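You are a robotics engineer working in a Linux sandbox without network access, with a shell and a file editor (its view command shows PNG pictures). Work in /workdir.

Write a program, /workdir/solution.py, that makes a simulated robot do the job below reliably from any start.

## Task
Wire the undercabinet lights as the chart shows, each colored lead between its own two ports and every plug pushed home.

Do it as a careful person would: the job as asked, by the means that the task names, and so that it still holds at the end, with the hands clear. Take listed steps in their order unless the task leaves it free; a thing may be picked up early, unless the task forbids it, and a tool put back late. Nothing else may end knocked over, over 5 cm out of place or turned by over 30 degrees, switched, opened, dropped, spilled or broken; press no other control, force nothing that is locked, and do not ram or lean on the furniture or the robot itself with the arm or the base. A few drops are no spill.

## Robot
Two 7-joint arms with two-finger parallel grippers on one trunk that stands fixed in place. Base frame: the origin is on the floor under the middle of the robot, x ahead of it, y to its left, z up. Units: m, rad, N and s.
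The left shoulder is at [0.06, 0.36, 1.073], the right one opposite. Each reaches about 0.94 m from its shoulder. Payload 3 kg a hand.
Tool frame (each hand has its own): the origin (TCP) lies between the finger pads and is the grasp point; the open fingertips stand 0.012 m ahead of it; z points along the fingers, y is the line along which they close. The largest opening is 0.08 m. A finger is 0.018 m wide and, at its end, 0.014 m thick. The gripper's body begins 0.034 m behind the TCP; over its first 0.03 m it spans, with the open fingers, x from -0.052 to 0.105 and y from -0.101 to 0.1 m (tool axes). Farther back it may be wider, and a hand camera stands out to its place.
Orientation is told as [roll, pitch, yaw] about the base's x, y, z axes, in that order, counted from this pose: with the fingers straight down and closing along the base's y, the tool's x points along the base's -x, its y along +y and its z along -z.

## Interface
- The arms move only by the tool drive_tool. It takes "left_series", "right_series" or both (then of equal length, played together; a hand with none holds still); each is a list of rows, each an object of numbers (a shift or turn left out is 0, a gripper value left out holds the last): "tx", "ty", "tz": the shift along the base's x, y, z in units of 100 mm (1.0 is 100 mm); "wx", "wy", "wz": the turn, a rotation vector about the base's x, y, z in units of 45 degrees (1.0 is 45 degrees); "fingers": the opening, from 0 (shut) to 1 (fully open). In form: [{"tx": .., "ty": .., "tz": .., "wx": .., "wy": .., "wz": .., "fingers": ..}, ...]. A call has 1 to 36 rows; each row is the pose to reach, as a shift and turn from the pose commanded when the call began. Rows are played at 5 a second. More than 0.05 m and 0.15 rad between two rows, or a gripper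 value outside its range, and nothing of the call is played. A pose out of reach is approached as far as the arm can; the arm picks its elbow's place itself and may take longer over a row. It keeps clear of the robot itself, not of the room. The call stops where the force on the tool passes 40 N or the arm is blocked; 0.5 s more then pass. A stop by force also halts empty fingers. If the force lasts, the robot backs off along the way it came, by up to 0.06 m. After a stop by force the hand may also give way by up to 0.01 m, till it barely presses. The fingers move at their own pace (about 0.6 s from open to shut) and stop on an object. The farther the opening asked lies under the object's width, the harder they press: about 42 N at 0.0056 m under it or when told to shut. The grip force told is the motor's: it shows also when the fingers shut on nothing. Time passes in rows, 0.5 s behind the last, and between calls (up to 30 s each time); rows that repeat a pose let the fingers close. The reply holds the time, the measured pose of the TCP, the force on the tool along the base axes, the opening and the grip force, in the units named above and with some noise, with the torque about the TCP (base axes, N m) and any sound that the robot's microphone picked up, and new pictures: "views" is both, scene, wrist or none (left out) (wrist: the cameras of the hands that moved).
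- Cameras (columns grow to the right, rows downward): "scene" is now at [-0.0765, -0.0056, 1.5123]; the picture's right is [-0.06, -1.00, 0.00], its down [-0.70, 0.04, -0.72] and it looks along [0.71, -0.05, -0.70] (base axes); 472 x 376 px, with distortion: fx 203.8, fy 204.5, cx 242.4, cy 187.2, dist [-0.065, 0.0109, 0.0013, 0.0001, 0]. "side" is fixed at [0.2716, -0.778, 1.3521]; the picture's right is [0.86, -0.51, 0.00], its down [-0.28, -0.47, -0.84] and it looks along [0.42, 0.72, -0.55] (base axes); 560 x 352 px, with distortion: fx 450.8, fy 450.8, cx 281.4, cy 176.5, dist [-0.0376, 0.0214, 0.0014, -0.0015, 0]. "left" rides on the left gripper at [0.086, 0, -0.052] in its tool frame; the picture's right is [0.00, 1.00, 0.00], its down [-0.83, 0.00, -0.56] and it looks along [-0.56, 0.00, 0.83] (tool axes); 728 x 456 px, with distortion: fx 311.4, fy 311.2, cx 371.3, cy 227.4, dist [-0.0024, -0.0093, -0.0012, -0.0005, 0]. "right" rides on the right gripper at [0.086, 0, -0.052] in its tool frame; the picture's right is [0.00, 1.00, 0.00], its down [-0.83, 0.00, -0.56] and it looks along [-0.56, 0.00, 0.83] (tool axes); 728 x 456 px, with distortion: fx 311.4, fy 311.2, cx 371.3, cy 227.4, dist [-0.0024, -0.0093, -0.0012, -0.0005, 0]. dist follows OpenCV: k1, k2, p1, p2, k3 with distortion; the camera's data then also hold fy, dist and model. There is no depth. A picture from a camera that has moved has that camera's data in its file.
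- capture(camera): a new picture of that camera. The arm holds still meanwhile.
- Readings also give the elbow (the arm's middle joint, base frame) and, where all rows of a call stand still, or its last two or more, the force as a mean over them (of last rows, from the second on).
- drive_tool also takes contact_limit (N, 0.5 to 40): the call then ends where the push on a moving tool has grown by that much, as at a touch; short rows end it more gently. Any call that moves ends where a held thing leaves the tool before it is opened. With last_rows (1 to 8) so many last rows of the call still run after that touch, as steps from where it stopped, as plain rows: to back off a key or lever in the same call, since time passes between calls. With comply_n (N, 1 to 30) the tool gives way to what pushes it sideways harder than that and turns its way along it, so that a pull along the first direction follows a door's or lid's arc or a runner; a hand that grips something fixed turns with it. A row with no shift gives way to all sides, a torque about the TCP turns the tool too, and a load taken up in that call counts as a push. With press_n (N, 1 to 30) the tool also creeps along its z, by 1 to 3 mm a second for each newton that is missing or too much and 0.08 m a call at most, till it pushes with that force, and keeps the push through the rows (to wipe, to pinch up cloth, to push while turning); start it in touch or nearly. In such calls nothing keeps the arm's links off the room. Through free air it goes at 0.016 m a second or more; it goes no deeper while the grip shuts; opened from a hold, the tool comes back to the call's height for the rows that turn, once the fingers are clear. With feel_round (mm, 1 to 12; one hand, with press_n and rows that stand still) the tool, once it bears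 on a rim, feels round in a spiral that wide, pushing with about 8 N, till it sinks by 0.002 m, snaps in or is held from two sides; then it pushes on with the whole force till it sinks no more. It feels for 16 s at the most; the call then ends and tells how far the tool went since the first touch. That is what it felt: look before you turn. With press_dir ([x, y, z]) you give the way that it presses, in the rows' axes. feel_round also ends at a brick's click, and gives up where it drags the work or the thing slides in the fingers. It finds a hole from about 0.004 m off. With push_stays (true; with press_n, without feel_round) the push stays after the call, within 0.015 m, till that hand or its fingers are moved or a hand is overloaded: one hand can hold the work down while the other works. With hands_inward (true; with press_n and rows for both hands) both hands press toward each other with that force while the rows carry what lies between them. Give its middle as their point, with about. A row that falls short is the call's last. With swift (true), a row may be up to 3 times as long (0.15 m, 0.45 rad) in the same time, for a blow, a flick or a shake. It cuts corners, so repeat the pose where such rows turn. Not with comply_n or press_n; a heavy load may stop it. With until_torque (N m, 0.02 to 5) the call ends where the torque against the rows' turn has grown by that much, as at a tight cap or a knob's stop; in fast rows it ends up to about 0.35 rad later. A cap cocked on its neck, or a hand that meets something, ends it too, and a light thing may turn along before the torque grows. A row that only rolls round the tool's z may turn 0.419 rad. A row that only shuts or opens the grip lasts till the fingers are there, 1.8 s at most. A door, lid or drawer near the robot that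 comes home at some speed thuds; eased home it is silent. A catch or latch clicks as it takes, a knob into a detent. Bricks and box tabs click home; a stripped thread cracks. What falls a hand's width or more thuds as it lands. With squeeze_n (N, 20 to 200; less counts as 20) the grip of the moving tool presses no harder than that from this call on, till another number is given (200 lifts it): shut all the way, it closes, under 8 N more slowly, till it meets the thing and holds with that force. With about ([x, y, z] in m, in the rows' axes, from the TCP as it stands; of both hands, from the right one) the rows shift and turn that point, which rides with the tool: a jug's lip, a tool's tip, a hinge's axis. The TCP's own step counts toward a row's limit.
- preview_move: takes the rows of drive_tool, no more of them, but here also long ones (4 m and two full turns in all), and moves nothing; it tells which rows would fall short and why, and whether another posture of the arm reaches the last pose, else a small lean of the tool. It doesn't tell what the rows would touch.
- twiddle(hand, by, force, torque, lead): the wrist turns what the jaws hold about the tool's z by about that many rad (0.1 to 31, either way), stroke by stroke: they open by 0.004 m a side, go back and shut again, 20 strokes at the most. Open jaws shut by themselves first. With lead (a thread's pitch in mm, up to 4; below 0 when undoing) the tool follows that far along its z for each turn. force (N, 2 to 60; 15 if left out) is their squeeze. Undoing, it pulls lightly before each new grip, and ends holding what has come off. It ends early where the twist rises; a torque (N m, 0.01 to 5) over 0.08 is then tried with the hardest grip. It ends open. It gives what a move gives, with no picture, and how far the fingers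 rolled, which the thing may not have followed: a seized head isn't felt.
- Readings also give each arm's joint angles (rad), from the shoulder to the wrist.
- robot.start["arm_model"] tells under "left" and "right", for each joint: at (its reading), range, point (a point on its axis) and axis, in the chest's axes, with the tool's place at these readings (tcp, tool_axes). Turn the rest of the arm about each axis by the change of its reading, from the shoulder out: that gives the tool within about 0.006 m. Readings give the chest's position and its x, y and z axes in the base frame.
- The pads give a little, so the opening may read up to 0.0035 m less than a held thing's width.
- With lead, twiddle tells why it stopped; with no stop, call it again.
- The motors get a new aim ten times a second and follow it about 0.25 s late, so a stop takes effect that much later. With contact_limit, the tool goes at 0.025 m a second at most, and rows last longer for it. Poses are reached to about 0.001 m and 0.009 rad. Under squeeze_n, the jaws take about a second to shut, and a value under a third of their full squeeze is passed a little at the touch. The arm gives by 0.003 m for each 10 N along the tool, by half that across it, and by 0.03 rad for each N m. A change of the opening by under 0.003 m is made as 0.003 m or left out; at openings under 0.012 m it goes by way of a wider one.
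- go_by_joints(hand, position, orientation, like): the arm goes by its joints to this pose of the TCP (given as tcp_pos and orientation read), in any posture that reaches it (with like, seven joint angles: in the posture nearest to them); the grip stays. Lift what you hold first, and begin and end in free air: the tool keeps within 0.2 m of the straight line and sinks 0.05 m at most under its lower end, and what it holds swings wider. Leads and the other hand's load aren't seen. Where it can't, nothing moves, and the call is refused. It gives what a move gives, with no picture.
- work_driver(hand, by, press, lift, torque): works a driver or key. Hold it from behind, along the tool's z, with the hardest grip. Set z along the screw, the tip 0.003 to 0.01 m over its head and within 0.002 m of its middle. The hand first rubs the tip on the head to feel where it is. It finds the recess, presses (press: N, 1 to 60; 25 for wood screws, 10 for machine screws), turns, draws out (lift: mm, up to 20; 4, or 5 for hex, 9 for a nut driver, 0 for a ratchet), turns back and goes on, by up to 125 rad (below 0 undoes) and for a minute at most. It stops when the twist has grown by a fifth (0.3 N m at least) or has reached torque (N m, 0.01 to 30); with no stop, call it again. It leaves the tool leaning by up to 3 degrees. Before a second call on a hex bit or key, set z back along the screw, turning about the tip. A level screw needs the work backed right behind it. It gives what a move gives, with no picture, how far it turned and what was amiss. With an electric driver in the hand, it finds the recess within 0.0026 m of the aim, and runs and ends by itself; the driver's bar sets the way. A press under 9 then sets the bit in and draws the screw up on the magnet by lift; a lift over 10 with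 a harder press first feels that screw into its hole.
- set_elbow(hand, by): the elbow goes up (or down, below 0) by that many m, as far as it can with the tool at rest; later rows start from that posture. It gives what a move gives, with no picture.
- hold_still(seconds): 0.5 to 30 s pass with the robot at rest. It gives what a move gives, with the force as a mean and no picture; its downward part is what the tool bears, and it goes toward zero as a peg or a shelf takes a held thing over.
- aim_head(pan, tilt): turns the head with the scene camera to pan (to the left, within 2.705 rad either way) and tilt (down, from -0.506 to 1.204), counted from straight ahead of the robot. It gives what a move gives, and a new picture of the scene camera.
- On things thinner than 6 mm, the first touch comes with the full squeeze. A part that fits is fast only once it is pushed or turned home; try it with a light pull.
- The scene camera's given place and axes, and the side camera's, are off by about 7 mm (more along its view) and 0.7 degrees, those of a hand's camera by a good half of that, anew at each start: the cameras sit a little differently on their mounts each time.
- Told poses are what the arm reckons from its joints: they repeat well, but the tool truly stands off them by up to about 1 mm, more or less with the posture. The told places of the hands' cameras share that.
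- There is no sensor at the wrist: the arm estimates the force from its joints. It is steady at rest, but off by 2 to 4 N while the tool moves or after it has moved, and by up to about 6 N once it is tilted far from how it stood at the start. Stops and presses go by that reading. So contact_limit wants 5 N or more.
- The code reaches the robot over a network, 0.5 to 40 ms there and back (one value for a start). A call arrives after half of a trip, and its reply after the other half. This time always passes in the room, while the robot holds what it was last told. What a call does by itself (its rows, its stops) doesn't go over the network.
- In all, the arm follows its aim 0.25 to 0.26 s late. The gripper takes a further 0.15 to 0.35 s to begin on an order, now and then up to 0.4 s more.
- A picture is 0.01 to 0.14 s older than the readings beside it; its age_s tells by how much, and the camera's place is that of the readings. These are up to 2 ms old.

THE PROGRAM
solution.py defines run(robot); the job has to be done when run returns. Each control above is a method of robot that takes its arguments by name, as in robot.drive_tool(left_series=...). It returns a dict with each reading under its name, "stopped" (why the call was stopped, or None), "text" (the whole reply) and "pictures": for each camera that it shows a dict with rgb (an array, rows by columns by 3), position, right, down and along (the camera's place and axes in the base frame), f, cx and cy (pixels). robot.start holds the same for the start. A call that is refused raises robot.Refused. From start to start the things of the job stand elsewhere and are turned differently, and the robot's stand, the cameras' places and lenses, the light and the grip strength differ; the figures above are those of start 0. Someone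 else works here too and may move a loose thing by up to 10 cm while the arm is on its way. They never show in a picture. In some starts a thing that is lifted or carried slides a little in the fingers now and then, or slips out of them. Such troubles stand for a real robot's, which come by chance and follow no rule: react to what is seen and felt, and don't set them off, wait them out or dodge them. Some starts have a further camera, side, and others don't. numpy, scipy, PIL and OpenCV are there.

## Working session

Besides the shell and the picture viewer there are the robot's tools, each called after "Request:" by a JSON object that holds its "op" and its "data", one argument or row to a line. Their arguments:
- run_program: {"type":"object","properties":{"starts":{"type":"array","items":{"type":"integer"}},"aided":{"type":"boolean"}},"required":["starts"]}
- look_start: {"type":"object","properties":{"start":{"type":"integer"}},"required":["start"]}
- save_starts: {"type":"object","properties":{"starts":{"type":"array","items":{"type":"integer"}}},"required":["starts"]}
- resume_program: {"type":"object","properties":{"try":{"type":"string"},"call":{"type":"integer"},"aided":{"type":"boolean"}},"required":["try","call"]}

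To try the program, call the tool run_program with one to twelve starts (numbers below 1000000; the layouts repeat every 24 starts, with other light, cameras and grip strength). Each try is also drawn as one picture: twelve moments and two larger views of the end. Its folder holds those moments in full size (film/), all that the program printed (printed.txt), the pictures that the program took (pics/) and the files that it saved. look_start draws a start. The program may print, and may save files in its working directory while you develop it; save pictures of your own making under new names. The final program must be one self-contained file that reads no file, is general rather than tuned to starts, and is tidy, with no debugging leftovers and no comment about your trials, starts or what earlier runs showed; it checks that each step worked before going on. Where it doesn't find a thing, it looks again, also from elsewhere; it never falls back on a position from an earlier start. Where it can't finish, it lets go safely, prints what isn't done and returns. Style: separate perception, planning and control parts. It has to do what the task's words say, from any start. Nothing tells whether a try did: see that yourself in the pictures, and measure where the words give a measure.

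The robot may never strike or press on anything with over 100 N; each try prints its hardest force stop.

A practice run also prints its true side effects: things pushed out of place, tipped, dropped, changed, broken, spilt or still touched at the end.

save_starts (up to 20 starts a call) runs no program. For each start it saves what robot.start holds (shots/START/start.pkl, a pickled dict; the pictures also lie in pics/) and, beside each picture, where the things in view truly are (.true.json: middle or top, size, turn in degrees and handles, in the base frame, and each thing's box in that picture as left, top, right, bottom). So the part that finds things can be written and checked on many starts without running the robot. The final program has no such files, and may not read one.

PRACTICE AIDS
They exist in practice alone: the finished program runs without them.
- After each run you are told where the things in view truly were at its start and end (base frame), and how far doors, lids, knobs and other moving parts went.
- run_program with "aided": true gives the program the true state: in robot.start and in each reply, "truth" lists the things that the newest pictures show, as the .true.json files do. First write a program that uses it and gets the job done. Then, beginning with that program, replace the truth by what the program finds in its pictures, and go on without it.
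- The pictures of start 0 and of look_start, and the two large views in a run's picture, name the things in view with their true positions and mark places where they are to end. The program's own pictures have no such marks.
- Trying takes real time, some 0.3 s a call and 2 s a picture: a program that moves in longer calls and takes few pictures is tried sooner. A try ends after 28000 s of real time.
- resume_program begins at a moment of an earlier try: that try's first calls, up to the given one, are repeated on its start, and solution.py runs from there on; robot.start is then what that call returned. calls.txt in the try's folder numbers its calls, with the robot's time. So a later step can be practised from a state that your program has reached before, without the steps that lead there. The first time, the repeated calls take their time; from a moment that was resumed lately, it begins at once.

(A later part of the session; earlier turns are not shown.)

View /workdir/v/a.png

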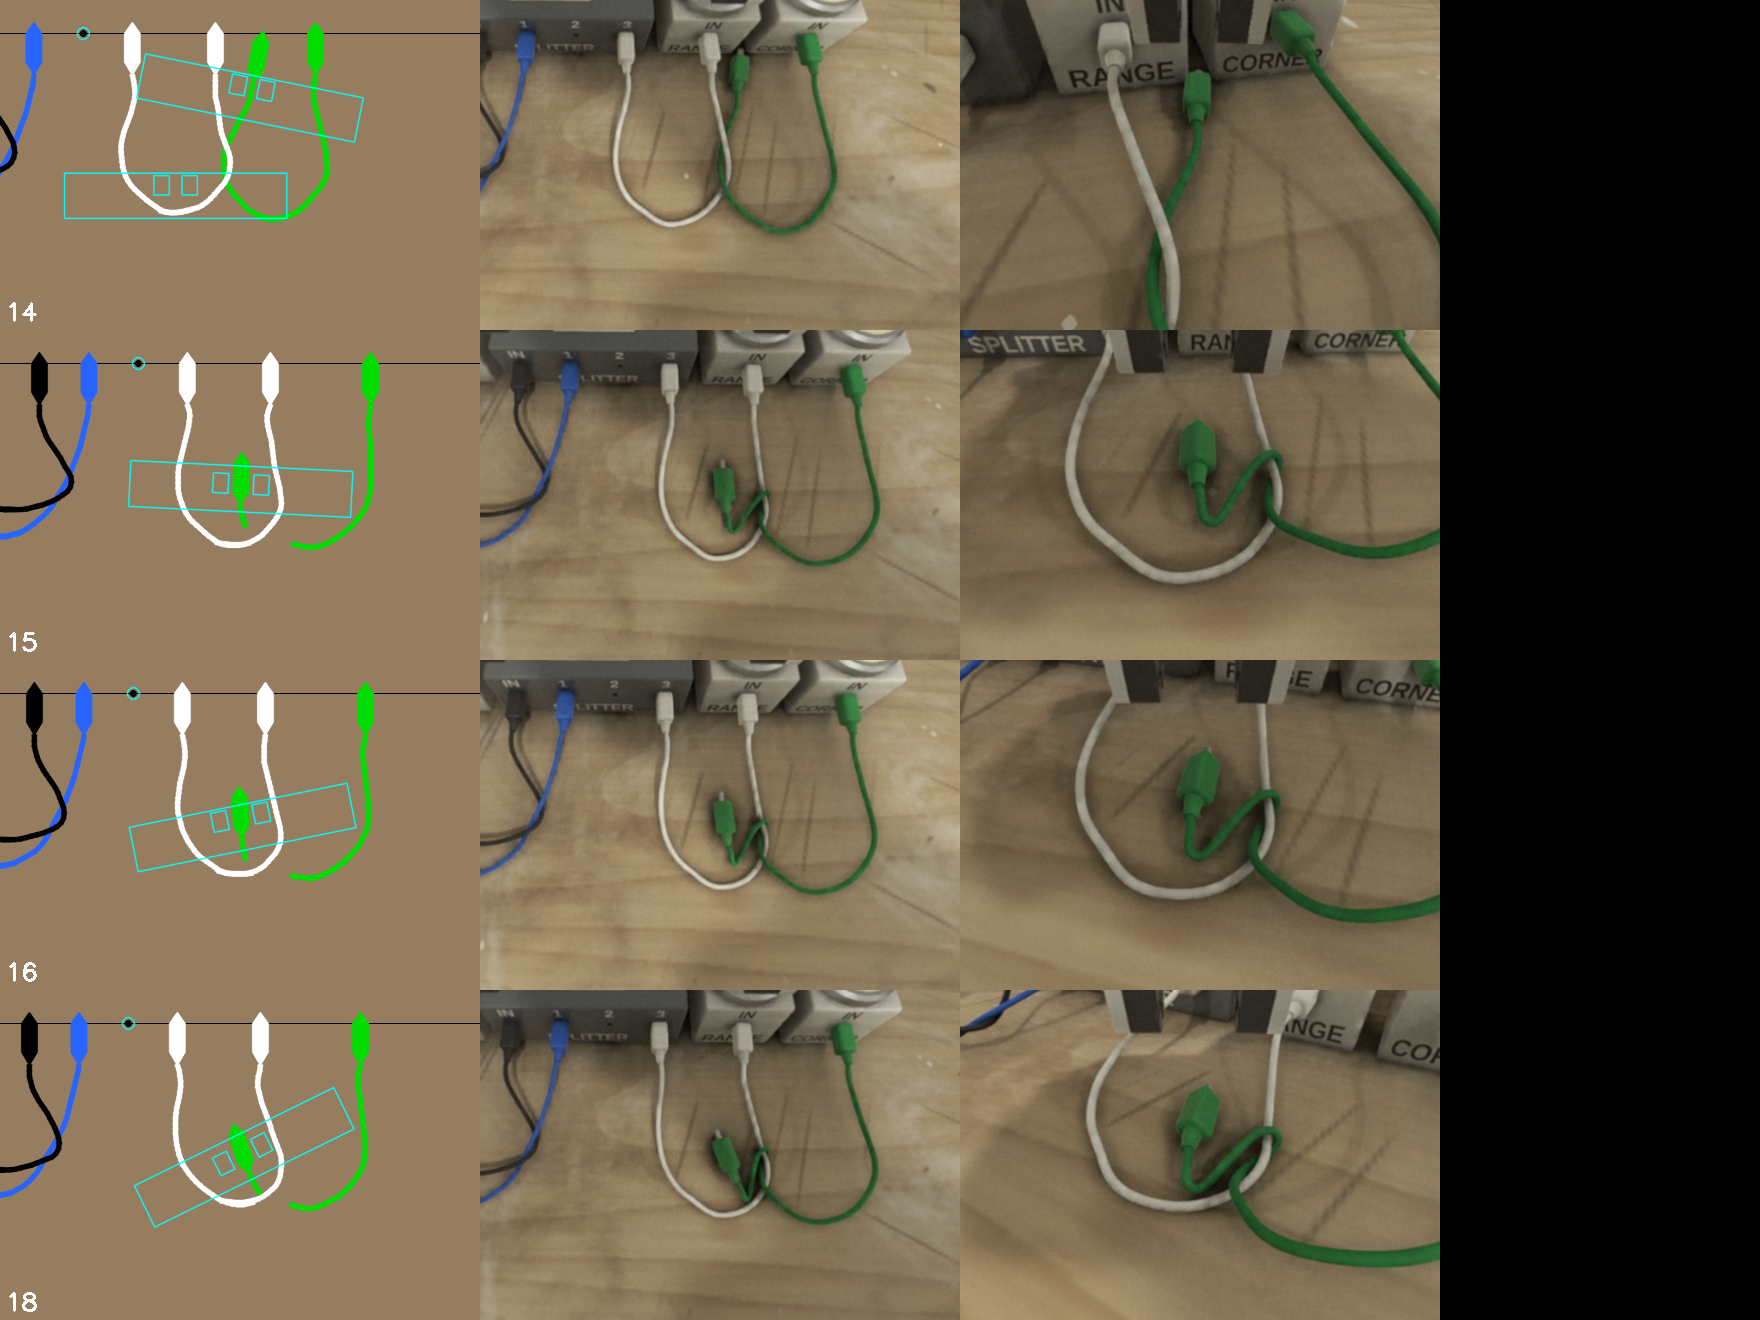

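```bash
cd /workdir/dev; grep -n -B4 "fingers do not hold" ../runs/023_start4013/log.txt | cut -c1-210 | head -70; cat src/50_grasps.py
```

```text
269- confirm cpu 0.2 green->8 right WIRE cost 1.18 plug [-105.1, -232.5, 9.3] h-3 r-6 open 23 tilt 12 tw 0 grip [-5.0, 0.0, 6.9]
270-  #212 drive_tool t 466.7 [('r', 1)]  ([0.6848, -0.1865, 0.7913], [-2.0, 1.0, -2.0], 0.0217)  
271-  #213 drive_tool t 468.6 [('r', 7)] {'contact_limit': 10.0} ([0.6891, -0.1861, 0.758], [0.0, 2.0, 2.0], 0.0217)  
272-  #214 drive_tool t 469.5 [('r', 1)]  ([0.6884, -0.1869, 0.7579], [1.0, 2.0, 2.0], 0.0183)  
273:!! take Setback the fingers do not hold the plug
--
281- confirm cpu 0.1 green->8 right WIRE cost 1.08 plug [-108.5, -236.5, 7.0] h1 r-0 open 24 tilt 12 tw 10 grip [-4.7, 0.0, 9.0]
282-  #221 drive_tool t 482.2 [('r', 3)]  ([0.678, -0.1925, 0.79], [-2.0, 2.0, 0.0], 0.0244)  
283-  #222 drive_tool t 484.2 [('r', 7)] {'contact_limit': 10.0} ([0.6851, -0.1902, 0.7574], [-1.0, 3.0, 5.0], 0.0241)  
284-  #223 drive_tool t 485.3 [('r', 1)]  ([0.6853, -0.1913, 0.7579], [-0.0, 3.0, 3.0], 0.0183)  
285:!! take Setback the fingers do not hold the plug
--
293- confirm cpu 0.2 green->8 right WIRE cost 1.56 plug [-112.1, -239.4, 9.3] h12 r-9 open 21 tilt 24 tw 0 grip [-7.4, -0.0, 10.1]
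294-  #230 drive_tool t 499.4 [('r', 3)]  ([0.6691, -0.1977, 0.7929], [-1.0, 2.0, -2.0], 0.0206)  
295-  #231 drive_tool t 502.1 [('r', 7)] {'contact_limit': 10.0} ([0.678, -0.1956, 0.7584], [-2.0, 2.0, 1.0], 0.0206)  
296-  #232 drive_tool t 503.2 [('r', 1)]  ([0.6776, -0.1961, 0.7584], [-2.0, 1.0, 2.0], 0.018)  
297:!! take Setback the fingers do not hold the plug
--
305- confirm cpu 0.2 green->8 right WIRE cost 1.62 plug [-114.4, -241.6, 8.0] h16 r-8 open 24 tilt 12 tw 10 grip [-5.0, 0.0, 6.4]
306-  #239 drive_tool t 518.1 [('r', 3)]  ([0.6772, -0.1985, 0.789], [-2.0, 1.0, -1.0], 0.0241)  
307-  #240 drive_tool t 520.2 [('r', 8)] {'contact_limit': 10.0} ([0.6807, -0.1977, 0.7569], [-1.0, -0.0, 6.0], 0.0238)  
308-  #241 drive_tool t 521.3 [('r', 1)]  ([0.6803, -0.1977, 0.7567], [-0.0, -1.0, 4.0], 0.0177)  
309:!! take Setback the fingers do not hold the plug
--
317- confirm cpu 0.1 green->8 right WIRE cost 1.54 plug [-117.0, -244.4, 8.7] h23 r-7 open 22 tilt 24 tw 0 grip [-7.2, -0.0, 10.5]
318-  #248 drive_tool t 534.9 [('r', 3)]  ([0.6634, -0.2067, 0.7902], [-1.0, 1.0, -0.0], 0.0235)  
319-  #249 drive_tool t 537.0 [('r', 8)] {'contact_limit': 10.0} ([0.6729, -0.2022, 0.758], [-2.0, 2.0, 2.0], 0.0235)  
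320-  #250 drive_tool t 538.1 [('r', 1)]  ([0.673, -0.2024, 0.758], [-2.0, 2.0, 2.0], 0.018)  
321:!! take Setback the fingers do not hold the plug
--
329- confirm cpu 0.2 green->8 right SHIFT [-185.0, -275.1, 8.0] h25 r-7 cost 3.11 plug [-114.9, -245.1, 8.3] h20 r-7 open 21 tilt 12 tw 0 grip [7.8, 0.0, 4.9]
330-  #257 drive_tool t 552.0 [('r', 3)]  ([0.6888, -0.1981, 0.79], [-1.0, 2.0, -1.0], 0.0209)  
331-  #258 drive_tool t 553.9 [('r', 7)] {'contact_limit': 10.0} ([0.6917, -0.197, 0.7553], [-2.0, 2.0, -0.0], 0.0209)  
332-  #259 drive_tool t 555.0 [('r', 1)]  ([0.6917, -0.1971, 0.7554], [-2.0, 2.0, 0.0], 0.018)  
333:!! take Setback the fingers do not hold the plug
--
454- confirm cpu 0.2 green->11 right WIRE cost 0.39 plug [-116.3, -302.4, 29.8] h-17 r-7 open 28 tilt 12 tw 0 grip [-5.0, -0.0, 6.6]
455-  #357 drive_tool t 795.6 [('r', 3)]  ([0.6755, -0.254, 0.812], [-1.0, 0.0, 0.0], 0.0278)  
456-  #358 drive_tool t 797.8 [('r', 8)] {'contact_limit': 10.0} ([0.6783, -0.2553, 0.7772], [-1.0, 1.0, -1.0], 0.0278)  
457-  #359 drive_tool t 798.9 [('r', 1)]  ([0.6783, -0.2553, 0.7771], [-1.0, 1.0, -1.0], 0.0006)  
458:!! take Setback the fingers do not hold the plug
--
636- confirm cpu 0.2 white->10 right WIRE cost 0.33 plug [-124.9, -253.7, 7.0] h-13 r-0 open 27 tilt 12 tw 0 grip [-1.8, 0.0, 8.3]
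637-  #501 drive_tool t 1186.8 [('r', 1)]  ([0.6645, -0.2058, 0.7898], [-3.0, 2.0, -2.0], 0.0267)  
638-  #502 drive_tool t 1189.0 [('r', 8)] {'contact_limit': 10.0} ([0.6719, -0.2074, 0.7548], [-3.0, 1.0, -1.0], 0.0267)  
639-  #503 drive_tool t 1190.1 [('r', 1)]  ([0.6707, -0.2073, 0.7556], [-2.0, 1.0, -1.0], 0.0183)  
640:!! take Setback the fingers do not hold the plug
--
648- confirm cpu 0.2 white->10 right WIRE cost 1.02 plug [-126.1, -257.0, 7.0] h-15 r-0 open 34 tilt 12 tw 20 grip [-1.8, 0.0, 8.3]
649-  #510 drive_tool t 1202.9 [('r', 1)]  ([0.6631, -0.2109, 0.79], [-2.0, 2.0, -0.0], 0.0345)  
650-  #511 drive_tool t 1204.8 [('r', 7)] {'contact_limit': 10.0} ([0.6701, -0.211, 0.7557], [-1.0, 1.0, 0.0], 0.0345)  
651-  #512 drive_tool t 1206.0 [('r', 1)]  ([0.6702, -0.2109, 0.756], [-1.0, 2.0, 0.0], 0.0177)  
652:!! take Setback the fingers do not hold the plug
# --------------------------------------------------------------------------------------
# Planning: where the hand can go and how it takes hold
# --------------------------------------------------------------------------------------

FINGER_HALF = 0.009  # this and the following: the hand in its tool frame
FINGERTIP = 0.012
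FINGER_THICKNESS = 0.014
HAND_BOXES = np.array([[(-0.021, -0.101, -0.2), (0.021, 0.101, -0.034)],
                       [(-0.030, -0.101, -0.2), (0.030, 0.101, -0.060)],
                       [(-0.052, -0.017, -0.2), (0.0, 0.017, -0.045)],
                       [(0.060, -0.016, -0.2), (0.090, 0.016, -0.050)]])
HAND_POINTS = np.array([(x, y, high[2]) for low, high in HAND_BOXES
                        for x in np.linspace(low[0], high[0], 4) for y in np.linspace(low[1], high[1], 7)]
                       + [(0.105, y, -0.072) for y in (-0.016, 0.016)])
SHOULDERS = {"left": np.array([0.06, 0.36, 1.073]), "right": np.array([0.06, -0.36, 1.073])}
HEADING_RANGES = {"left": np.radians([-150, 85]), "right": np.radians([-85, 150])}
WRIST_REACH = 0.70
RELEASE_OPENING = 0.024
LONG_TAIL = 0.07  # with more cord than this between them, a tethered plug no longer follows the fingers
IMPOSSIBLE = 1000.0


def spare_reach(shoulder, places, axes):
    """How much farther the arm could stretch at these tool poses."""
    along = axes[..., 2]
    offset = places - 0.207 * along - shoulder
    outward = unit(offset - (offset * along).sum(-1, keepdims=True) * along)
    return WRIST_REACH - np.linalg.norm(offset - 0.088 * outward, axis=-1)


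def reach_cost(shoulder, places, axes):
    spare = spare_reach(shoulder, places, axes)
    return np.where(spare > 0.0, 0.3 * ramp(spare, 0.04, 0.0) + 0.1 * ramp(spare, 0.3, 0.0), IMPOSSIBLE)


def finger_corners(openings):
    """The corners of the fingertips in the tool frame, for each opening."""
    signs = np.array(list(itertools.product((-1, 1), (-1, 1))))
    corners = np.empty((len(openings), 4, 3))
    corners[..., 0], corners[..., 2] = signs[:, 0] * FINGER_HALF, FINGERTIP
    corners[..., 1] = signs[:, 1] * (openings[:, None] / 2 + FINGER_THICKNESS)
    return corners


def fixture_cost(places, axes, openings):
    """The cost of the hand coming too near the devices, the bench top or its front edge."""
    body = np.einsum("nij,mj->nmi", axes, HAND_POINTS) + places[:, None]
    tips = np.einsum("nij,nmj->nmi", axes, finger_corners(openings)) + places[:, None]
    points = np.concatenate([body, tips], 1)
    room = np.maximum(-points[..., 0], points[..., 2] - DEVICE_TOP).min(1)
    room = np.minimum(room, body[..., 2].min(1) - 0.012)
    refused = (room < 0.003) | (places[:, 0] < 0.01 - BENCH_DEPTH)
    return np.where(refused, IMPOSSIBLE, 0.5 * ramp(room, 0.008, 0.003))


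def bare_places(views, shoulder):
    """Two places of the bench top, free of leads, that the hand on this shoulder can touch."""
    outward = np.sign(shoulder[1]) * np.arange(0.14, 0.4, 0.01)
    places = np.array(list(itertools.product(np.arange(0.04 - BENCH_DEPTH, -0.064, 0.01), outward, [0.0])))
    costs = share_of_leads(views, places) + 0.02 * (abs(places[:, 1]) + reach_cost(shoulder, places, FINGERS_DOWN))
    first = places[costs.argmin()]
    return first, places[(costs + (np.linalg.norm(places - first, axis=1) < 0.06)).argmin()]


def spheres_of(plug, body=True, cord=slice(None)):
    """Rows of centre, radius, and the costs of meeting the sphere with a finger or the hand's body."""
    rows = [(*centre, CORD_RADIUS, 6.0, 0.3) for centre in plug.cord[cord]]
    if body:
        cost = 12.0 if plug.port is None else 100.0
        rows += [(*plug.pose.apply((x, 0.0, 0.0)), radius, cost, cost) for x, radius in (
            (0.021, 0.003), (0.008, 0.008), (0.001, 0.008), (-0.006, 0.008), (-0.016, 0.0045), (-0.021, 0.004))]
    return np.reshape(rows, (-1, 6))


def clutter_cost(places, axes, openings, spheres, margin=0.0):
    """The cost of what the hand would land on or shut in, coming down along its fingers."""
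    near = (spheres[:, :2] > places[:, :2].min(0) - 0.13) & (spheres[:, :2] < places[:, :2].max(0) + 0.13)
    spheres = spheres[near.all(1)]
    local = (spheres[:, :3] - places[:, None]) @ axes
    radii, finger_costs, body_costs = spheres[:, 3:].T
    x, y, z = np.moveaxis(local, 2, 0)
    outer = np.reshape(openings, (-1, 1)) / 2 + FINGER_THICKNESS + 0.012 * ramp(z, -0.006, -0.026)
    room = np.maximum.reduce([abs(x) - FINGER_HALF, abs(y) - outer, z - FINGERTIP + 0.002]) - radii
    cost = (finger_costs * ramp(room, 0.005 + margin, -0.002) ** 2).max(1, initial=0.0)
    high = spheres[:, 2] > 0.015
    for start, end in HAND_BOXES:
        room = np.maximum(start - local[:, high], local[:, high] - end).max(-1) - radii[high]
        cost += (body_costs[high] * ramp(room, 0.004, -0.001) ** 2).max(1, initial=0.0)
    return cost


def hanging_loop(left, right):
    """The plan view of a springy lead between the poses of its left and right plug."""
    start, end = (pose.apply((SLEEVE_END, 0.0, 0.0))[:2] for pose in (left, right))
    s = (np.arange(40) + 0.5) / 40
    straight = left.heading + np.pi + (np.pi + right.heading - left.heading) * s
    bends = np.stack([s * (1 - s), s * (1 - s) * (1 - 2 * s)], 1)

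    def cord(shape):
        angles = straight + bends @ shape
        return start + np.cumsum(np.stack([np.cos(angles), np.sin(angles)], 1), 0) * CORD_LENGTH / len(s)

    shape = least_squares(lambda shape: np.r_[cord(shape)[-1] - end, 0.0005 * shape], np.zeros(2), max_nfev=20).x
    return np.vstack([left.p[:2], start, cord(shape), right.p[:2]])


def covering(points, places, headings, doubt):
    """From 0 to 1: how likely these points (plan view) keep the fingers off plugs that lie so."""
    x, y = np.moveaxis((points - places[..., None, :2]) @ frame(headings)[..., :2, :2], -1, 0)
    room = np.maximum(abs(x + 0.004) - 0.011, abs(y) - 0.026).min(-1, initial=1.0)
    return ramp(room, doubt, -doubt / 2)


@dataclass(frozen=True, eq=False)
class Scene:
    """What the planner knows; misses are tool poses at which taking hold has failed."""

    plugs: list
    ports: np.ndarray
    chart: list
    shoulders: dict
    misses: list

    def partners(self, plug):
        return [other for other in self.plugs if other.colour == plug.colour and other is not plug]

    def is_tethered(self, plug):
        return any(other.port is not None for other in self.partners(plug))

    def ports_for(self, colour):
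        return self.ports[np.array(self.chart) == colour]

    def spheres_around(self, plug, partner_cord=slice(None)):
        """The spheres of all the other plugs and their cords."""
        return np.vstack([np.zeros((0, 6))] + [
            spheres_of(other, cord=partner_cord if other.colour == plug.colour else slice(None))
            for other in self.plugs if other is not plug])

    def cords_to_come(self, plug):
        """The plan view of where the other unfinished leads will hang."""
        unfinished = {other.colour for other in self.plugs if other.port is None} - {plug.colour}
        loops = [hanging_loop(*map(home_pose, self.ports_for(colour))) for colour in unfinished]
        return np.vstack([np.zeros((0, 2)), *loops])

    def repetition_cost(self, places, axes):
        return sum(3.0 * (np.linalg.norm(places - miss.p, axis=1) < 0.008) * (axes[..., 1] @ miss.axes[:, 1] > 0.97)
                   for miss in self.misses)


@dataclass(frozen=True, eq=False)
class Grasp:
    """A way to take hold.

    width is that of what the fingers will hold, tail the length of cord between them and
    the plug, and grip the plug's pose in the tool frame once they are shut.
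    """

    side: str
    tool: Pose
    opening: float
    width: float
    tail: float
    grip: Pose
    cost: float

    @property
    def on_cord(self):
        return self.tail > 0.0


class Holds:
    """The many ways to close the fingers on one spot (a pose along a lead), as arrays."""

    def __init__(self, plug, spot, tail, spheres, scene, reverse=False):
        self.tail, on_cord = tail, tail > 0.0
        twists = [0, -10, 10, -20, 20, -32, 32] if plug.port is None else [0]
        twist, tilt, slack, raised = (a.ravel() for a in np.meshgrid(
            np.radians(twists), np.radians([6, 12, 18, 24]), (0.013, 0.007), [0.0] if on_cord else (0.0, 0.004)))
        heading, rise = (spot.heading + np.pi, -spot.rise) if reverse else (spot.heading, spot.rise)
        self.width = 2 * (CORD_RADIUS if on_cord else PLUG_HALF * abs(frame(heading)[:, 1] @ spot.axes[:, 1:]).sum())
        self.headings = wrap(heading + twist)
        self.axes = tool_axes(self.headings, tilt + rise)
        self.openings = self.width / np.cos(twist) + 2 * FINGER_HALF * np.tan(abs(twist)) + slack
        sag = -np.einsum("nj,nmj->nm", self.axes[:, 2], finger_corners(self.openings)).min(1)
        lowest = (max(0.0, spot.p[2] - 0.016) if on_cord
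                  else max(0.0012, spot.p[2] - 0.006 - FINGER_HALF * abs(np.sin(rise))))
        self.places = spot.p - 0.007 * self.axes[..., 2]
        self.places[:, 2] = lowest + raised + sag
        self.costs = (0.8 * (twist / 0.5) ** 2 + 1.5 * abs(tilt - np.radians(12)) + 0.4 * (slack < 0.01)
                      + 1.5 * (raised > 0) + fixture_cost(self.places, self.axes, self.openings)
                      + clutter_cost(self.places, self.axes, self.openings, spheres)
                      + scene.repetition_cost(self.places, self.axes))
        plug_places = spot.p + frame(twist) @ (plug.pose.p - spot.p)
        self.grip_places = np.einsum("nji,nj->ni", self.axes, plug_places - self.places)
        self.grip_axes = self.axes.transpose(0, 2, 1) @ frame(plug.pose.heading + twist, plug.pose.rise)

    def best(self, side, shoulder, extra_costs):
        low, high = HEADING_RANGES[side]
        usable = (self.headings > low) & (self.headings < high)
        costs = np.where(usable, self.costs + reach_cost(shoulder, self.places, self.axes), IMPOSSIBLE) + extra_costs
        k = costs.argmin()
        return Grasp(side, Pose(self.places[k], self.axes[k]), self.openings[k], self.width, self.tail,
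                     Pose(self.grip_places[k], self.grip_axes[k]), costs[k])


def body_spot(plug, along):
    return plug.pose @ Pose(np.array([along, 0.0, 0.0]), np.eye(3))


def cord_stations(plug):
    """Every other point of the plug's cord: its number, and the length of cord up to it."""
    return [(k, path_length(plug.cord[:k + 1])) for k in range(1, len(plug.cord) - 2, 2)]


def cord_spot(plug, k):
    x, y, z = unit(plug.cord[k - 1] - plug.cord[k + 1])
    return Pose(plug.cord[k], frame(np.arctan2(y, x), np.clip(np.arcsin(z), -0.2, 0.2)))


def wiring_grasp(plug, mouth, scene):
    """The best grasp with which one hand can take the plug and push it into this port."""
    spheres = np.vstack([scene.spheres_around(plug), spheres_of(plug, False, slice(12, None))])
    grasps = []
    for along, extra in ((-0.002, 0.0), (-0.005, 0.15), (-0.008, 0.7)):
        holds = Holds(plug, body_spot(plug, along), 0.0, spheres, scene)
        axes = holds.grip_axes.transpose(0, 2, 1)
        places = home_pose(mouth).p - np.einsum("nij,nj->ni", axes, holds.grip_places)
        at_port = extra + fixture_cost(places, axes, np.full(len(places), RELEASE_OPENING))
        grasps += [holds.best(side, shoulder, at_port + reach_cost(shoulder, places + (0.01, 0.0, 0.0), axes))
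                   for side, shoulder in scene.shoulders.items()]
    return min(grasps, key=lambda grasp: grasp.cost)


def moving_grasps(plug, spot, tail, spheres, scene, extra_cost):
    """Each hand's best grasp at a spot; where the lead runs along the row, either way round."""
    reversals = (False, True) if abs(spot.heading) > 1.0 else (False,)
    ways = [Holds(plug, spot, tail, spheres, scene, reverse) for reverse in reversals]
    return [holds.best(side, shoulder, extra_cost) for holds in ways for side, shoulder in scene.shoulders.items()]


def shifting_grasps(plug, scene):
    """Grasps on the plug, or on its cord where the plug goes along with the hand."""
    spheres = scene.spheres_around(plug)
    spots = [(cord_spot(plug, k), tail, 0.6 + 20 * tail) for k, tail in cord_stations(plug)
             if tail < LONG_TAIL or not scene.is_tethered(plug)]
    if not plug.hidden:
        spots += [(body_spot(plug, along), 0.0, 20 * abs(along)) for along in (0.008, 0.001, -0.006, -0.011)]
    return [grasp for spot, tail, extra in spots for grasp in moving_grasps(plug, spot, tail, spheres, scene, extra)]


def towing_grasps(plug, scene):
    """Grasps far along a half wired lead, from which its loose plug can only trail behind."""
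    if not scene.is_tethered(plug):
        return []
    ends = [plug, *scene.partners(plug)]
    others = np.vstack([spheres_of(other, cord=slice(0 if other in ends else None)) for other in scene.plugs])
    own = np.vstack([spheres_of(end, body=False) for end in ends])
    grasps = []
    for end in ends:
        for k, run in cord_stations(end):
            if run >= LONG_TAIL:
                spot, tail = cord_spot(end, k), run if end is plug else CORD_LENGTH - run
                spheres = np.vstack([others, own[np.linalg.norm(own[:, :3] - spot.p, axis=1) > 0.025]])
                grasps += moving_grasps(plug, spot, tail, spheres, scene, 6.0 * tail)
    return grasps


def unplugging_grasps(plug, scene):
    return [wiring_grasp(plug, scene.ports[plug.port], scene)]


def depth_under_cords(plug, scene):
    """How far a plug has to be drawn back to get its nose from under the cords that cross it."""
    cords = np.vstack([other.cord[12 if other is plug else 0:] for other in scene.plugs])
    x, y, _ = plug.pose.inverse().apply(cords).T
    crossing = (abs(y) < 0.008) & (x > 0.0) & (x < PIN_TIP + 0.004)
    return (PIN_TIP + 0.007 - x[crossing]).max(initial=0.0)


def stretch_cost(places, grasp, plug, scene):
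    """The cost of the hand going so far that the cord tightens against a wired partner."""
    anchors = [other.cord[0] for other in scene.partners(plug) if other.port is not None]
    stretch = sum(np.linalg.norm(places - anchor, axis=1) for anchor in anchors) / (CORD_LENGTH - grasp.tail)
    return 8.0 * ramp(stretch, 0.7, 0.88) + IMPOSSIBLE * (stretch > 0.88)


def towing_place(grasp, plug, mouth, scene):
    """Where to draw a cord so that its plug trails out into the open: the tool's pose and its cost."""
    _, y, z = grasp.tool.p
    places = np.array(list(itertools.product(np.arange(-0.215, -0.06, 0.015), y + np.arange(-0.3, 0.301, 0.02),
                                             [z + 0.015])))
    axes = np.tile(grasp.tool.axes, (len(places), 1, 1))
    trail, length = (plug.pose.p - places) * (1.0, 1.0, 0.0), grasp.tail - SLEEVE_END
    spots = np.c_[(places + length * unit(trail))[:, :2], np.full(len(places), 2 * PLUG_HALF)]
    drawn = np.linalg.norm(trail, axis=1) - length
    costs = 20.0 * ramp(drawn, 0.06, -0.03) + 4.0 * abs(spots[:, 1] - mouth[1]) + 4.0 * ramp(spots[:, 0], -0.12, -0.04)
    costs += stretch_cost(places, grasp, plug, scene) + reach_cost(scene.shoulders[grasp.side], places, axes)
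    costs += fixture_cost(places, axes, np.full(len(places), grasp.opening))

    few = np.argsort(costs)[:60]
    spheres = scene.spheres_around(plug, partner_cord=slice(14))
    costs = costs[few] + 0.5 * clutter_cost(places[few], axes[few], grasp.opening, spheres)
    costs += 0.5 * clutter_cost(spots[few], tool_axes(np.arctan2(trail[few, 1], trail[few, 0])), 0.027, spheres, 0.02)
    return Pose(places[few[costs.argmin()]], grasp.tool.axes), costs.min()


def resting_place(grasp, plug, mouth, scene):
    """Where to lay a held plug so that it is easy to wire: the tool's pose and its cost.

    A plug that comes out of its port goes next to its partner, which takes their cord off other leads.
    """
    x, y, heading = (a.ravel() for a in np.meshgrid(np.arange(-0.185, -0.06, 0.015),
                                                    plug.pose.p[1] + np.arange(-0.15, 0.151, 0.015),
                                                    np.radians([0, -25, 25, -60, 60])))
    spots = np.stack([x, y, np.full_like(x, PLUG_HALF)], 1)
    held = grasp.tool @ grasp.grip
    turn = wrap(heading - held.heading)
    axes = frame(turn) @ grasp.tool.axes
    places = spots + frame(turn) @ (grasp.tool.p - held.p)
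    places[:, 2] = grasp.tool.p[2] + 0.001 - (0.0 if grasp.on_cord else max(held.p[2] - PLUG_HALF, 0.0))
    slack = grasp.on_cord * np.linalg.norm(grasp.grip.p)
    moved = np.linalg.norm(spots - plug.pose.p, axis=1)
    goal = mouth if plug.port is None else scene.partners(plug)[0].pose.p

    costs = 2.0 * moved + 4.0 * ramp(moved, 0.02 + 0.5 * slack, 0.01) + 4.0 * abs(y - goal[1]) + 1.2 * heading ** 2
    costs += 0.3 * abs(turn) + ramp(x, -0.1, -0.06) * (1.0 + 6.0 * abs(heading)) + 0.5 * ramp(x, -0.155, -0.185)
    pull = np.linalg.norm(places - plug.pose.p, axis=1) - np.linalg.norm(grasp.tool.p - plug.pose.p)
    costs += ramp(grasp.tail, 0.04, 0.09) * (8.0 * ramp(pull, 0.06, 0.0) + 2.0 * abs(turn))
    for partner in scene.partners(plug):
        span = np.linalg.norm(spots - partner.pose.p, axis=1)
        own_side = (y - partner.pose.p[1]) * np.sign(mouth[1] - scene.ports_for(plug.colour)[:, 1].mean())
        costs += 5.0 * ramp(span, 0.19, 0.28) + 2.0 * ramp(span, 0.07, 0.03)
        costs += 3.0 * ramp(own_side, 0.06, 0.02) + 4.0 * ramp(own_side, 0.02, -0.04)
    low, high = HEADING_RANGES[grasp.side]
    tool_heading = Pose(grasp.tool.p, grasp.tool.axes @ FINGERS_DOWN).heading + turn
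    costs[(tool_heading < low) | (tool_heading > high) | (abs(turn) > 2.4)] = IMPOSSIBLE
    costs += fixture_cost(places, axes, np.full(len(places), grasp.opening))
    costs += stretch_cost(places, grasp, plug, scene) + reach_cost(scene.shoulders[grasp.side], places, axes)
    usual = tool_axes(0.0, np.radians(18))
    onward = [np.minimum(spare_reach(shoulder, spots + 0.008 * UP, usual), 0.02)
              for shoulder in scene.shoulders.values() if spare_reach(shoulder, mouth + 0.008 * UP, usual) > -0.01]
    costs += 30.0 * (0.02 - np.max(onward or [0.0], 0))

    few = np.argsort(costs)[:400]
    spheres = scene.spheres_around(plug, partner_cord=slice(14))
    costs = costs[few] + 0.5 * clutter_cost(places[few], axes[few], grasp.opening, spheres)
    costs += clutter_cost(spots[few] + (-0.003, 0.0, 0.007), tool_axes(heading[few], np.radians(12)),
                          0.027, spheres, margin=0.012 + 0.2 * slack)
    costs += 4.0 * covering(scene.cords_to_come(plug), spots[few], heading[few], 0.02)
    best = few[costs.argmin()]
    return Pose(places[best], axes[best]), costs.min()
```

```bash
cd /workdir/dev; cat src/55_order.py src/90_job.py
```

```text
# --------------------------------------------------------------------------------------
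# Planning: what to do next
# --------------------------------------------------------------------------------------

WIRE, PRESS, SHIFT, TOW, UNPLUG = "wire", "press", "shift", "tow", "unplug"
BASE_COSTS = {WIRE: 0.0, SHIFT: 2.0, TOW: 5.5, UNPLUG: 11.0}
REPEAT_COSTS = {WIRE: 0.5, SHIFT: 1.5, TOW: 1.0}
SNAGGING_COST = 3.0  # for a grasp that is likely to carry another cord along to the port
DRAGGING_COST = 4.0  # for a move that is likely to drag the loose plug of another lead along
HOPELESS = 100.0

# For the errands that lay a plug down: how to find grasps, how many of each hand's to weigh, and how to find a place.
MOVES = {SHIFT: (shifting_grasps, 1, resting_place), TOW: (towing_grasps, 10, towing_place),
         UNPLUG: (unplugging_grasps, 1, resting_place)}


def winding(plug):
    """How far the cord turns to the left on its way from the plug, counted from straight back."""
    steps = np.diff(np.vstack([plug.pose.p, plug.cord[:31]]), axis=0)
    return np.unwrap(np.r_[plug.pose.heading, np.arctan2(-steps[:, 1], -steps[:, 0])])[-1]


def assign_ports(plugs, ports, chart):
    """The port for each loose plug, chosen so that its lead ends up without a twist."""
    targets = {}
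    for colour in COLOURS:
        loose = [plug for plug in plugs if plug.colour == colour and plug.port is None]
        free = [port for port, wanted in enumerate(chart)
                if wanted == colour and all(plug.port != port for plug in plugs)]
        if len(loose) < len(free):
            free.sort(key=lambda port: min((abs(ports[port, 1] - plug.pose.p[1]) for plug in loose), default=0))
        targets.update(zip(sorted(loose, key=lambda plug: -winding(plug) - 8.0 * plug.pose.p[1]), free))
    return targets


def covering_by_lead(pair, wired, loose, targets, ports):
    """How much one lead covers each loose plug once these of its plugs are wired.

    A lead curls up: its own second plug ends under the cord unless it lies well inward of the first one's port.
    """
    pair = sorted(pair, key=lambda plug: targets.get(plug, plug.port))
    if not wired or len(pair) < 2:
        points = np.vstack([spheres_of(plug)[:, :2] for plug in pair])
        return np.array([0.0 if plug in pair else covering(points, plug.pose.p, plug.pose.heading, 0.004)
                         for plug in loose])
    loop = hanging_loop(*(home_pose(ports[targets[plug]]) if plug in wired else plug.pose for plug in pair))
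    doubt = 0.025 if any(plug in targets and plug not in wired for plug in pair) else 0.015
    left, right = (ports[targets.get(plug, plug.port), 1] for plug in pair)
    inward = {pair[0]: pair[0].pose.p[1] - right, pair[1]: left - pair[1].pose.p[1]}
    return np.array([ramp(inward[plug], 0.03, 0.01) if plug in pair
                     else covering(loop, plug.pose.p, plug.pose.heading, doubt) for plug in loose])


def trouble_ahead(targets, scene):
    """For each loose plug: how much covering is still to come, at best, if it is wired first."""
    loose = list(targets)
    pairs = [pair for colour in COLOURS if (pair := [plug for plug in scene.plugs if plug.colour == colour])]

    @cache
    def covered(lead, wired):
        return covering_by_lead(pairs[lead], wired, loose, targets, scene.ports)

    @cache
    def least(wired):
        now = sum(covered(lead, wired.intersection(pair)) for lead, pair in enumerate(pairs))
        return min((now[k] + least(wired | {plug}) for k, plug in enumerate(loose) if plug not in wired), default=0.0)

    return {plug: least(frozenset([plug])) for plug in loose}


@dataclass(frozen=True, eq=False)
class Errand:
    """Wire a plug or press it home again; or shift, tow or unplug it, to let go with the tool at rest."""

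    kind: str
    plug: Plug
    port: int
    grasp: Grasp | None = None
    cost: float = IMPOSSIBLE
    rest: Pose | None = None


def best_of_each_hand(grasps, count):
    usable = sorted((grasp for grasp in grasps if grasp.cost < IMPOSSIBLE), key=lambda grasp: grasp.cost)
    return [grasp for side in SIDES for grasp in [grasp for grasp in usable if grasp.side == side][:count]]


def plan_errand(kind, plug, port, scene):
    mouth, errands = scene.ports[port], [Errand(kind, plug, port)]
    if kind in MOVES:
        find_grasps, count, find_place = MOVES[kind]
        for grasp in best_of_each_hand(find_grasps(plug, scene), count):
            rest, cost = find_place(grasp, plug, mouth, scene)
            errands.append(Errand(kind, plug, port, grasp, BASE_COSTS[kind] + grasp.cost + 0.3 * cost, rest))
    elif not plug.hidden:
        grasp = wiring_grasp(plug, mouth, scene)
        errands.append(Errand(kind, plug, port, grasp, grasp.cost + SNAGGING_COST * ramp(grasp.cost, 4.5, 6.0)))
    return min(errands, key=lambda errand: errand.cost)


def urgency(plug, mouth, scene):
    """A half wired lead is best finished soon, the more so if wiring others will not free its plug."""
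    if not scene.is_tethered(plug):
        return 0.0
    wired = [other for other in scene.plugs if other.port is not None]
    return 5.0 if wiring_grasp(plug, mouth, replace(scene, plugs=wired + [plug])).cost > 3.0 else 1.0


def drags_another(plug, mouth, scene):
    """Whether the plug's way to its port leads over a loose plug whose cord lies on its own."""
    travel = mouth[1] - plug.pose.p[1]
    return any(0.0 < (other.pose.p[1] - plug.pose.p[1]) * np.sign(travel) < abs(travel) + 0.02
               and (np.linalg.norm(plug.gaps[:, None, :2] - other.cord[:, :2], axis=-1) < 0.007).any()
               for other in scene.plugs if other.port is None and other.colour != plug.colour)


def hindrances(plug, scene):
    """The wired plugs whose cords may hold a loose plug down or back, each with a cost for the doubt."""
    distances = {other: np.linalg.norm(other.cord[:, :2] - plug.pose.p[:2], axis=1).min()
                 for other in scene.plugs if other.port is not None}
    return {other: 1.5 if other.colour == plug.colour else 30.0 * distance
            for other, distance in distances.items() if distance < 0.03 or other.colour == plug.colour}


def making_way(errand, targets, scene, tries):
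    """A shift that takes a loose plug from where this errand's cord would come to lie on it, or None."""

    def covered(plug, pose):
        moved = replace(plug, pose=pose)
        pair = [errand.plug] + [moved if other is plug else other for other in scene.partners(errand.plug)]
        return covering_by_lead(pair, {errand.plug}, [moved], {**targets, moved: targets[plug]}, scene.ports)[0]

    for plug, port in targets.items():
        if plug is not errand.plug and not tries[port, SHIFT] and covered(plug, plug.pose) > 0.6:
            shift = plan_errand(SHIFT, plug, port, scene)
            if (shift.cost < 3.8 and not shift.grasp.on_cord and covered(plug, shift.rest @ shift.grasp.grip) < 0.3
                    and not drags_another(plug, scene.ports[port], scene)):
                return shift
    return None


def options(targets, scene, tries):
    """The errands to weigh: their kind, plug and port, and what speaks against doing each now.

    The more errands a plug has taken, the sooner a hindering lead is unplugged; that one then waits its turn.
    """
    ahead = trouble_ahead(targets, scene)
    unplugged = sum(count for (_, kind), count in tries.items() if kind == UNPLUG)
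    for plug, port in targets.items():
        mouth = scene.ports[port]
        wait = (2.5 * (ahead[plug] - min(ahead.values())) + (4.0 if plug.hidden else -urgency(plug, mouth, scene))
                + DRAGGING_COST * drags_another(plug, mouth, scene) + 20.0 * tries[port, UNPLUG])
        for kind, repeat_cost in REPEAT_COSTS.items():
            yield kind, plug, port, wait + repeat_cost * tries[port, kind]
        spent = sum(tries[port, kind] for kind in REPEAT_COSTS)
        for other, doubt in hindrances(plug, scene).items():
            yield UNPLUG, other, other.port, wait + doubt + 4.0 * unplugged - spent


def next_errand(scene, tries):
    """The most promising errand, or None; tries counts earlier errands by port and kind."""
    targets = assign_ports(scene.plugs, scene.ports, scene.chart)
    best, least = None, HOPELESS
    for kind, plug, port, burden in sorted(options(targets, scene, tries), key=lambda option: BASE_COSTS[option[0]]):
        if burden + BASE_COSTS[kind] < least:
            errand = plan_errand(kind, plug, port, scene)
            if errand.cost + burden < least:
                best, least = errand, errand.cost + burden
    if best and best.kind == WIRE:
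        return making_way(best, targets, scene, tries) or best
    return best


def mending_errand(needs, scene, tries):
    """The easiest errand for a wired plug, or None; needs tells the kind that each faulty port needs."""
    errands = [plan_errand(needs[plug.port], plug, plug.port, scene)
               for plug in scene.plugs if plug.port in needs and tries[plug.port, needs[plug.port]] < 2]
    return min((errand for errand in errands if errand.cost < HOPELESS), key=lambda errand: errand.cost, default=None)


# --------------------------------------------------------------------------------------
# The job
# --------------------------------------------------------------------------------------

MOST_ERRANDS = 60

# Places to look from, for both hands at once: x, the distance to the hand's own side,
# a shift to the left, z, and the tilt and heading in degrees.
OVERVIEW = ((0.60, 0.19, 0.0, 0.0, 0, 0), (0.66, 0.19, -0.06, -0.03, 12, 30),
            (0.70, 0.19, 0.0, -0.05, 22, 0), (0.66, 0.19, 0.06, -0.03, 12, -30))
PORT_VIEWS = (((-0.12, 0.19, 0.07, 0.2, 15, -35), (-0.10, 0.19, 0.0, 0.14, 25, 0), (-0.12, 0.19, -0.07, 0.2, 15, 35)),
              ((-0.12, 0.28, 0.0, 0.14, 25, 0),), ((-0.12, 0.14, 0.0, 0.14, 30, 0),))
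SURVEYS = (((-0.08, 0.15, 0.0, 0.21, -15, 0), (-0.17, 0.24, 0.0, 0.19, 0, 0)),
           ((-0.12, 0.36, 0.0, 0.22, -8, 0), (-0.24, 0.15, 0.0, 0.22, -8, 0)),
           ((-0.09, 0.27, 0.0, 0.17, -15, 0), (-0.2, 0.15, 0.0, 0.17, 0, 0)))
INSPECTION = ((-0.055, 0.14, 0.0, 0.15, -5, 0), (-0.055, 0.26, 0.0, 0.15, -5, 0))
CHART_VIEWS = ((-0.08, 0.0, 0.0, 0.26, 40, 0), (-0.04, 0.06, 0.0, 0.28, 45, 0), (-0.14, -0.05, 0.0, 0.26, 45, 0))
ASIDE = (-0.18, 0.36, 0.0, 0.22, 5, 0)


def lookout(arm, place):
    x, outward, shift, z, tilt, heading = place
    pose = Pose(np.array([x, outward * arm.sign + shift, z]), tool_axes(np.radians(heading), np.radians(tilt)))
    return [Step(arm.within_reach(pose), TRAVEL, FULL_OPENING)]


def first_that_works(attempt, choices):
    """The result of the attempt for the first choice with which it raises no Trouble."""
    for choice in choices[:-1]:
        try:
            return attempt(choice)
        except Trouble:
            continue
    return attempt(choices[-1])


class Setup:
    """Finds the bench, the chart and the ports, and calibrates the hand cameras on the way."""

    def __init__(self, arms):
        self.arms = arms
        self.album = {arm: [(arms.robot.start["pictures"][arm.side], arm.opening)] for arm in arms}
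        self.middle = 0.6 * np.mean([arm.pose.p[1] for arm in arms]) - 0.03
        self.height = min(arm.pose.p[2] for arm in arms) - 0.05

    def photograph(self, places):
        for arm, picture in self.arms.photograph({arm: lookout(arm, place) for arm, place in places.items()}).items():
            self.album[arm].append((picture, arm.opening))

    def views(self, arm):
        return [arm.view(*entry) for entry in self.album[arm]]

    def find_bench(self, shift):
        """Look around from high above for the bench and the row of devices, then feel for the top."""
        for place in np.array(OVERVIEW) + (shift, 0.0, self.middle + shift, self.height, 0.0, 0.0):
            self.photograph(dict.fromkeys(self.arms, place))
        mounts, points = {}, {}
        for arm in self.arms:
            views = self.views(arm)
            mounts[arm], points[arm] = calibrate_mount(views, matched_features(views), (24.0, 9.0, 3.0, 1.8))
        cloud = np.vstack(list(points.values()))
        bench = find_bench(cloud, rough_top(cloud), 0.5)
        for arm in self.arms:
            arm.mount, arm.bench = mounts[arm], bench
        views = [view for arm in self.arms for view in self.views(arm)[-len(OVERVIEW):]]
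        touches = [bare_places(views, arm.shoulder) for arm in self.arms]
        tops = [touch_bench(self.arms, dict(zip(self.arms, places))) for places in zip(*touches)]
        for arm in self.arms:
            arm.bench = arm.bench.shifted(min(top[arm] for top in tops) * UP)

    def read_chart(self, choice):
        place, arm = choice
        self.photograph({arm: place, self.arms.other(arm): ASIDE})
        return read_chart(arm.view(*self.album[arm][-1]))

    def find_ports(self, places):
        """Look at the devices from close by, settle where each arm reckons them, and find the ports."""
        for place in places:
            self.photograph(dict.fromkeys(self.arms, place))
        for arm in [*self.arms] * 2:
            mount, bench = refine_calibration(self.views(arm))
            arm.mount, arm.bench = arm.mount @ mount, arm.bench @ bench
        for arm in self.arms:
            arm.mount = arm.mount.shifted((-finger_offset(self.views(arm)), 0.0, 0.0))
        gap = sideways_gap(*map(self.views, self.arms))
        for arm in self.arms:
            arm.bench = arm.bench.shifted(arm.bench.axes[:, 1] * arm.sign * gap / 2)
        return find_ports([view for arm in self.arms for view in self.views(arm)], 2 * len(COLOURS))

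    def ports_and_chart(self):
        first_that_works(self.find_bench, (0.0, -0.04, 0.04))
        ports = first_that_works(self.find_ports, PORT_VIEWS)
        nearer_first = sorted(self.arms, key=lambda arm: abs(arm.shoulder[1]))
        return ports, first_that_works(self.read_chart, list(itertools.product(CHART_VIEWS, nearer_first)))


class Wiring:
    """Surveys the leads and runs errands until every plug is home."""

    def __init__(self, arms, ports, chart):
        self.arms, self.ports, self.chart = arms, ports, chart
        self.filled = set()
        self.seats = {}
        self.doubted = set()
        self.tries = Counter()
        self.misses = []

    def look_from(self, places):
        return [arm.view(picture) for place in places
                for arm, picture in self.arms.photograph({arm: lookout(arm, place) for arm in self.arms}).items()]

    @property
    def all_filled(self):
        return len(self.filled) == len(self.ports)

    def forget_emptied_ports(self, views):
        self.filled = {port for port in self.filled if port_evidence(views, self.chart[port], self.ports[port]) > -0.4}

    def faults(self, views):
        """The kind of errand for each port whose plug has crept out or pinches a cord."""
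        crept = {port: PRESS for port, seat in self.seats.items() if seat.has_shifted(views)}
        return crept | {port: UNPLUG for port in self.filled if pinches_cord(views, self.chart[port], self.ports[port])}

    def survey(self):
        """Find the plugs and choose an errand, looking from further places while no sure one turns up."""
        views = []
        for places in SURVEYS:
            views += self.look_from(places)
            self.forget_emptied_ports(views)
            self.seats = {port: self.seats.get(port) or Seat(views, self.ports[port]) for port in self.filled}
            scene = Scene(find_plugs(views, self.ports, self.chart, self.filled), self.ports, self.chart,
                          {arm.side: arm.shoulder for arm in self.arms}, self.misses)
            if self.all_filled:
                return mending_errand(self.faults(views), scene, self.tries), scene, views
            errand = next_errand(scene, self.tries)
            if errand and not errand.plug.hidden:
                break
        return errand, scene, views

    def passes_inspection(self):
        """Look closely at the filled ports; a plug that seems to stand out is to be seated anew."""
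        views = self.look_from(INSPECTION)
        self.forget_emptied_ports(views)
        doubts = set(np.flatnonzero(standing_out(views, self.ports) > 0.0035).tolist()) - self.doubted
        self.filled -= doubts
        self.doubted |= doubts
        return self.all_filled

    @staticmethod
    def confirm(errand, scene, views, close_view):
        """The errand and the scene, corrected by a close view."""
        if any(has_moved(close_view, plug) for plug in scene.plugs if plug.port is None):
            raise Setback("a lead has moved")
        side, views = errand.grasp.side, views + [close_view]
        plugs = {plug: seen_again(plug, views) if plug.colour == errand.plug.colour else plug for plug in scene.plugs}
        scene = replace(scene, plugs=list(plugs.values()))
        better = plan_errand(errand.kind, plugs[errand.plug], errand.port,
                             replace(scene, shoulders={side: scene.shoulders[side]}))
        if better.cost > errand.cost + 2.0:
            raise Setback("the plug is harder to take than it seemed")
        return better, scene

    def carry_out(self, errand, scene, views):
        hand = Handling(self.arms, errand.grasp)
        mouth = self.ports[errand.port]
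        self.tries[errand.port, errand.kind] += 1
        try:
            errand, scene = self.confirm(errand, scene, views, hand.hover())
            hand.take(errand.grasp)
            if errand.plug.port is None:
                hand.slip_out(depth_under_cords(errand.plug, scene))
            if errand.kind in MOVES:
                self.filled.discard(errand.port)
                hand.set_down(errand.rest)
            elif errand.kind == PRESS:
                hand.press_home(mouth)
                del self.seats[errand.port]
            elif hand.plug_in(mouth):
                self.filled.add(errand.port)
            else:
                hand.set_down(resting_place(errand.grasp, errand.plug, mouth, scene)[0])
        except (Setback, self.arms.robot.Refused):
            self.misses.append(errand.grasp.tool)
        hand.let_go()
        if hand.tugged_out:
            self.filled -= {other.port for other in scene.partners(errand.plug)}

    def wire(self):
        for _ in range(MOST_ERRANDS):
            errand, scene, views = self.survey()
            if errand:
                self.carry_out(errand, scene, views)
            elif not self.all_filled or self.passes_inspection():
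                break
        self.arms.move({arm: [rest_step(arm)] for arm in self.arms})

    def report(self):
        missing = [f"{colour} in port {port + 1} from the left"
                   for port, colour in enumerate(self.chart) if port not in self.filled]
        return "Not done: " + ", ".join(missing) + "." if missing else "All plugs are home."


def run(robot):
    arms = Arms(robot)
    try:
        wiring = Wiring(arms, *Setup(arms).ports_and_chart())
    except (Trouble, robot.Refused) as trouble:
        print(f"Nothing is wired: {trouble}.")
        return
    try:
        wiring.wire()
    except robot.Refused as refusal:
        print(f"A move was refused: {refusal}")
    print(wiring.report())
```

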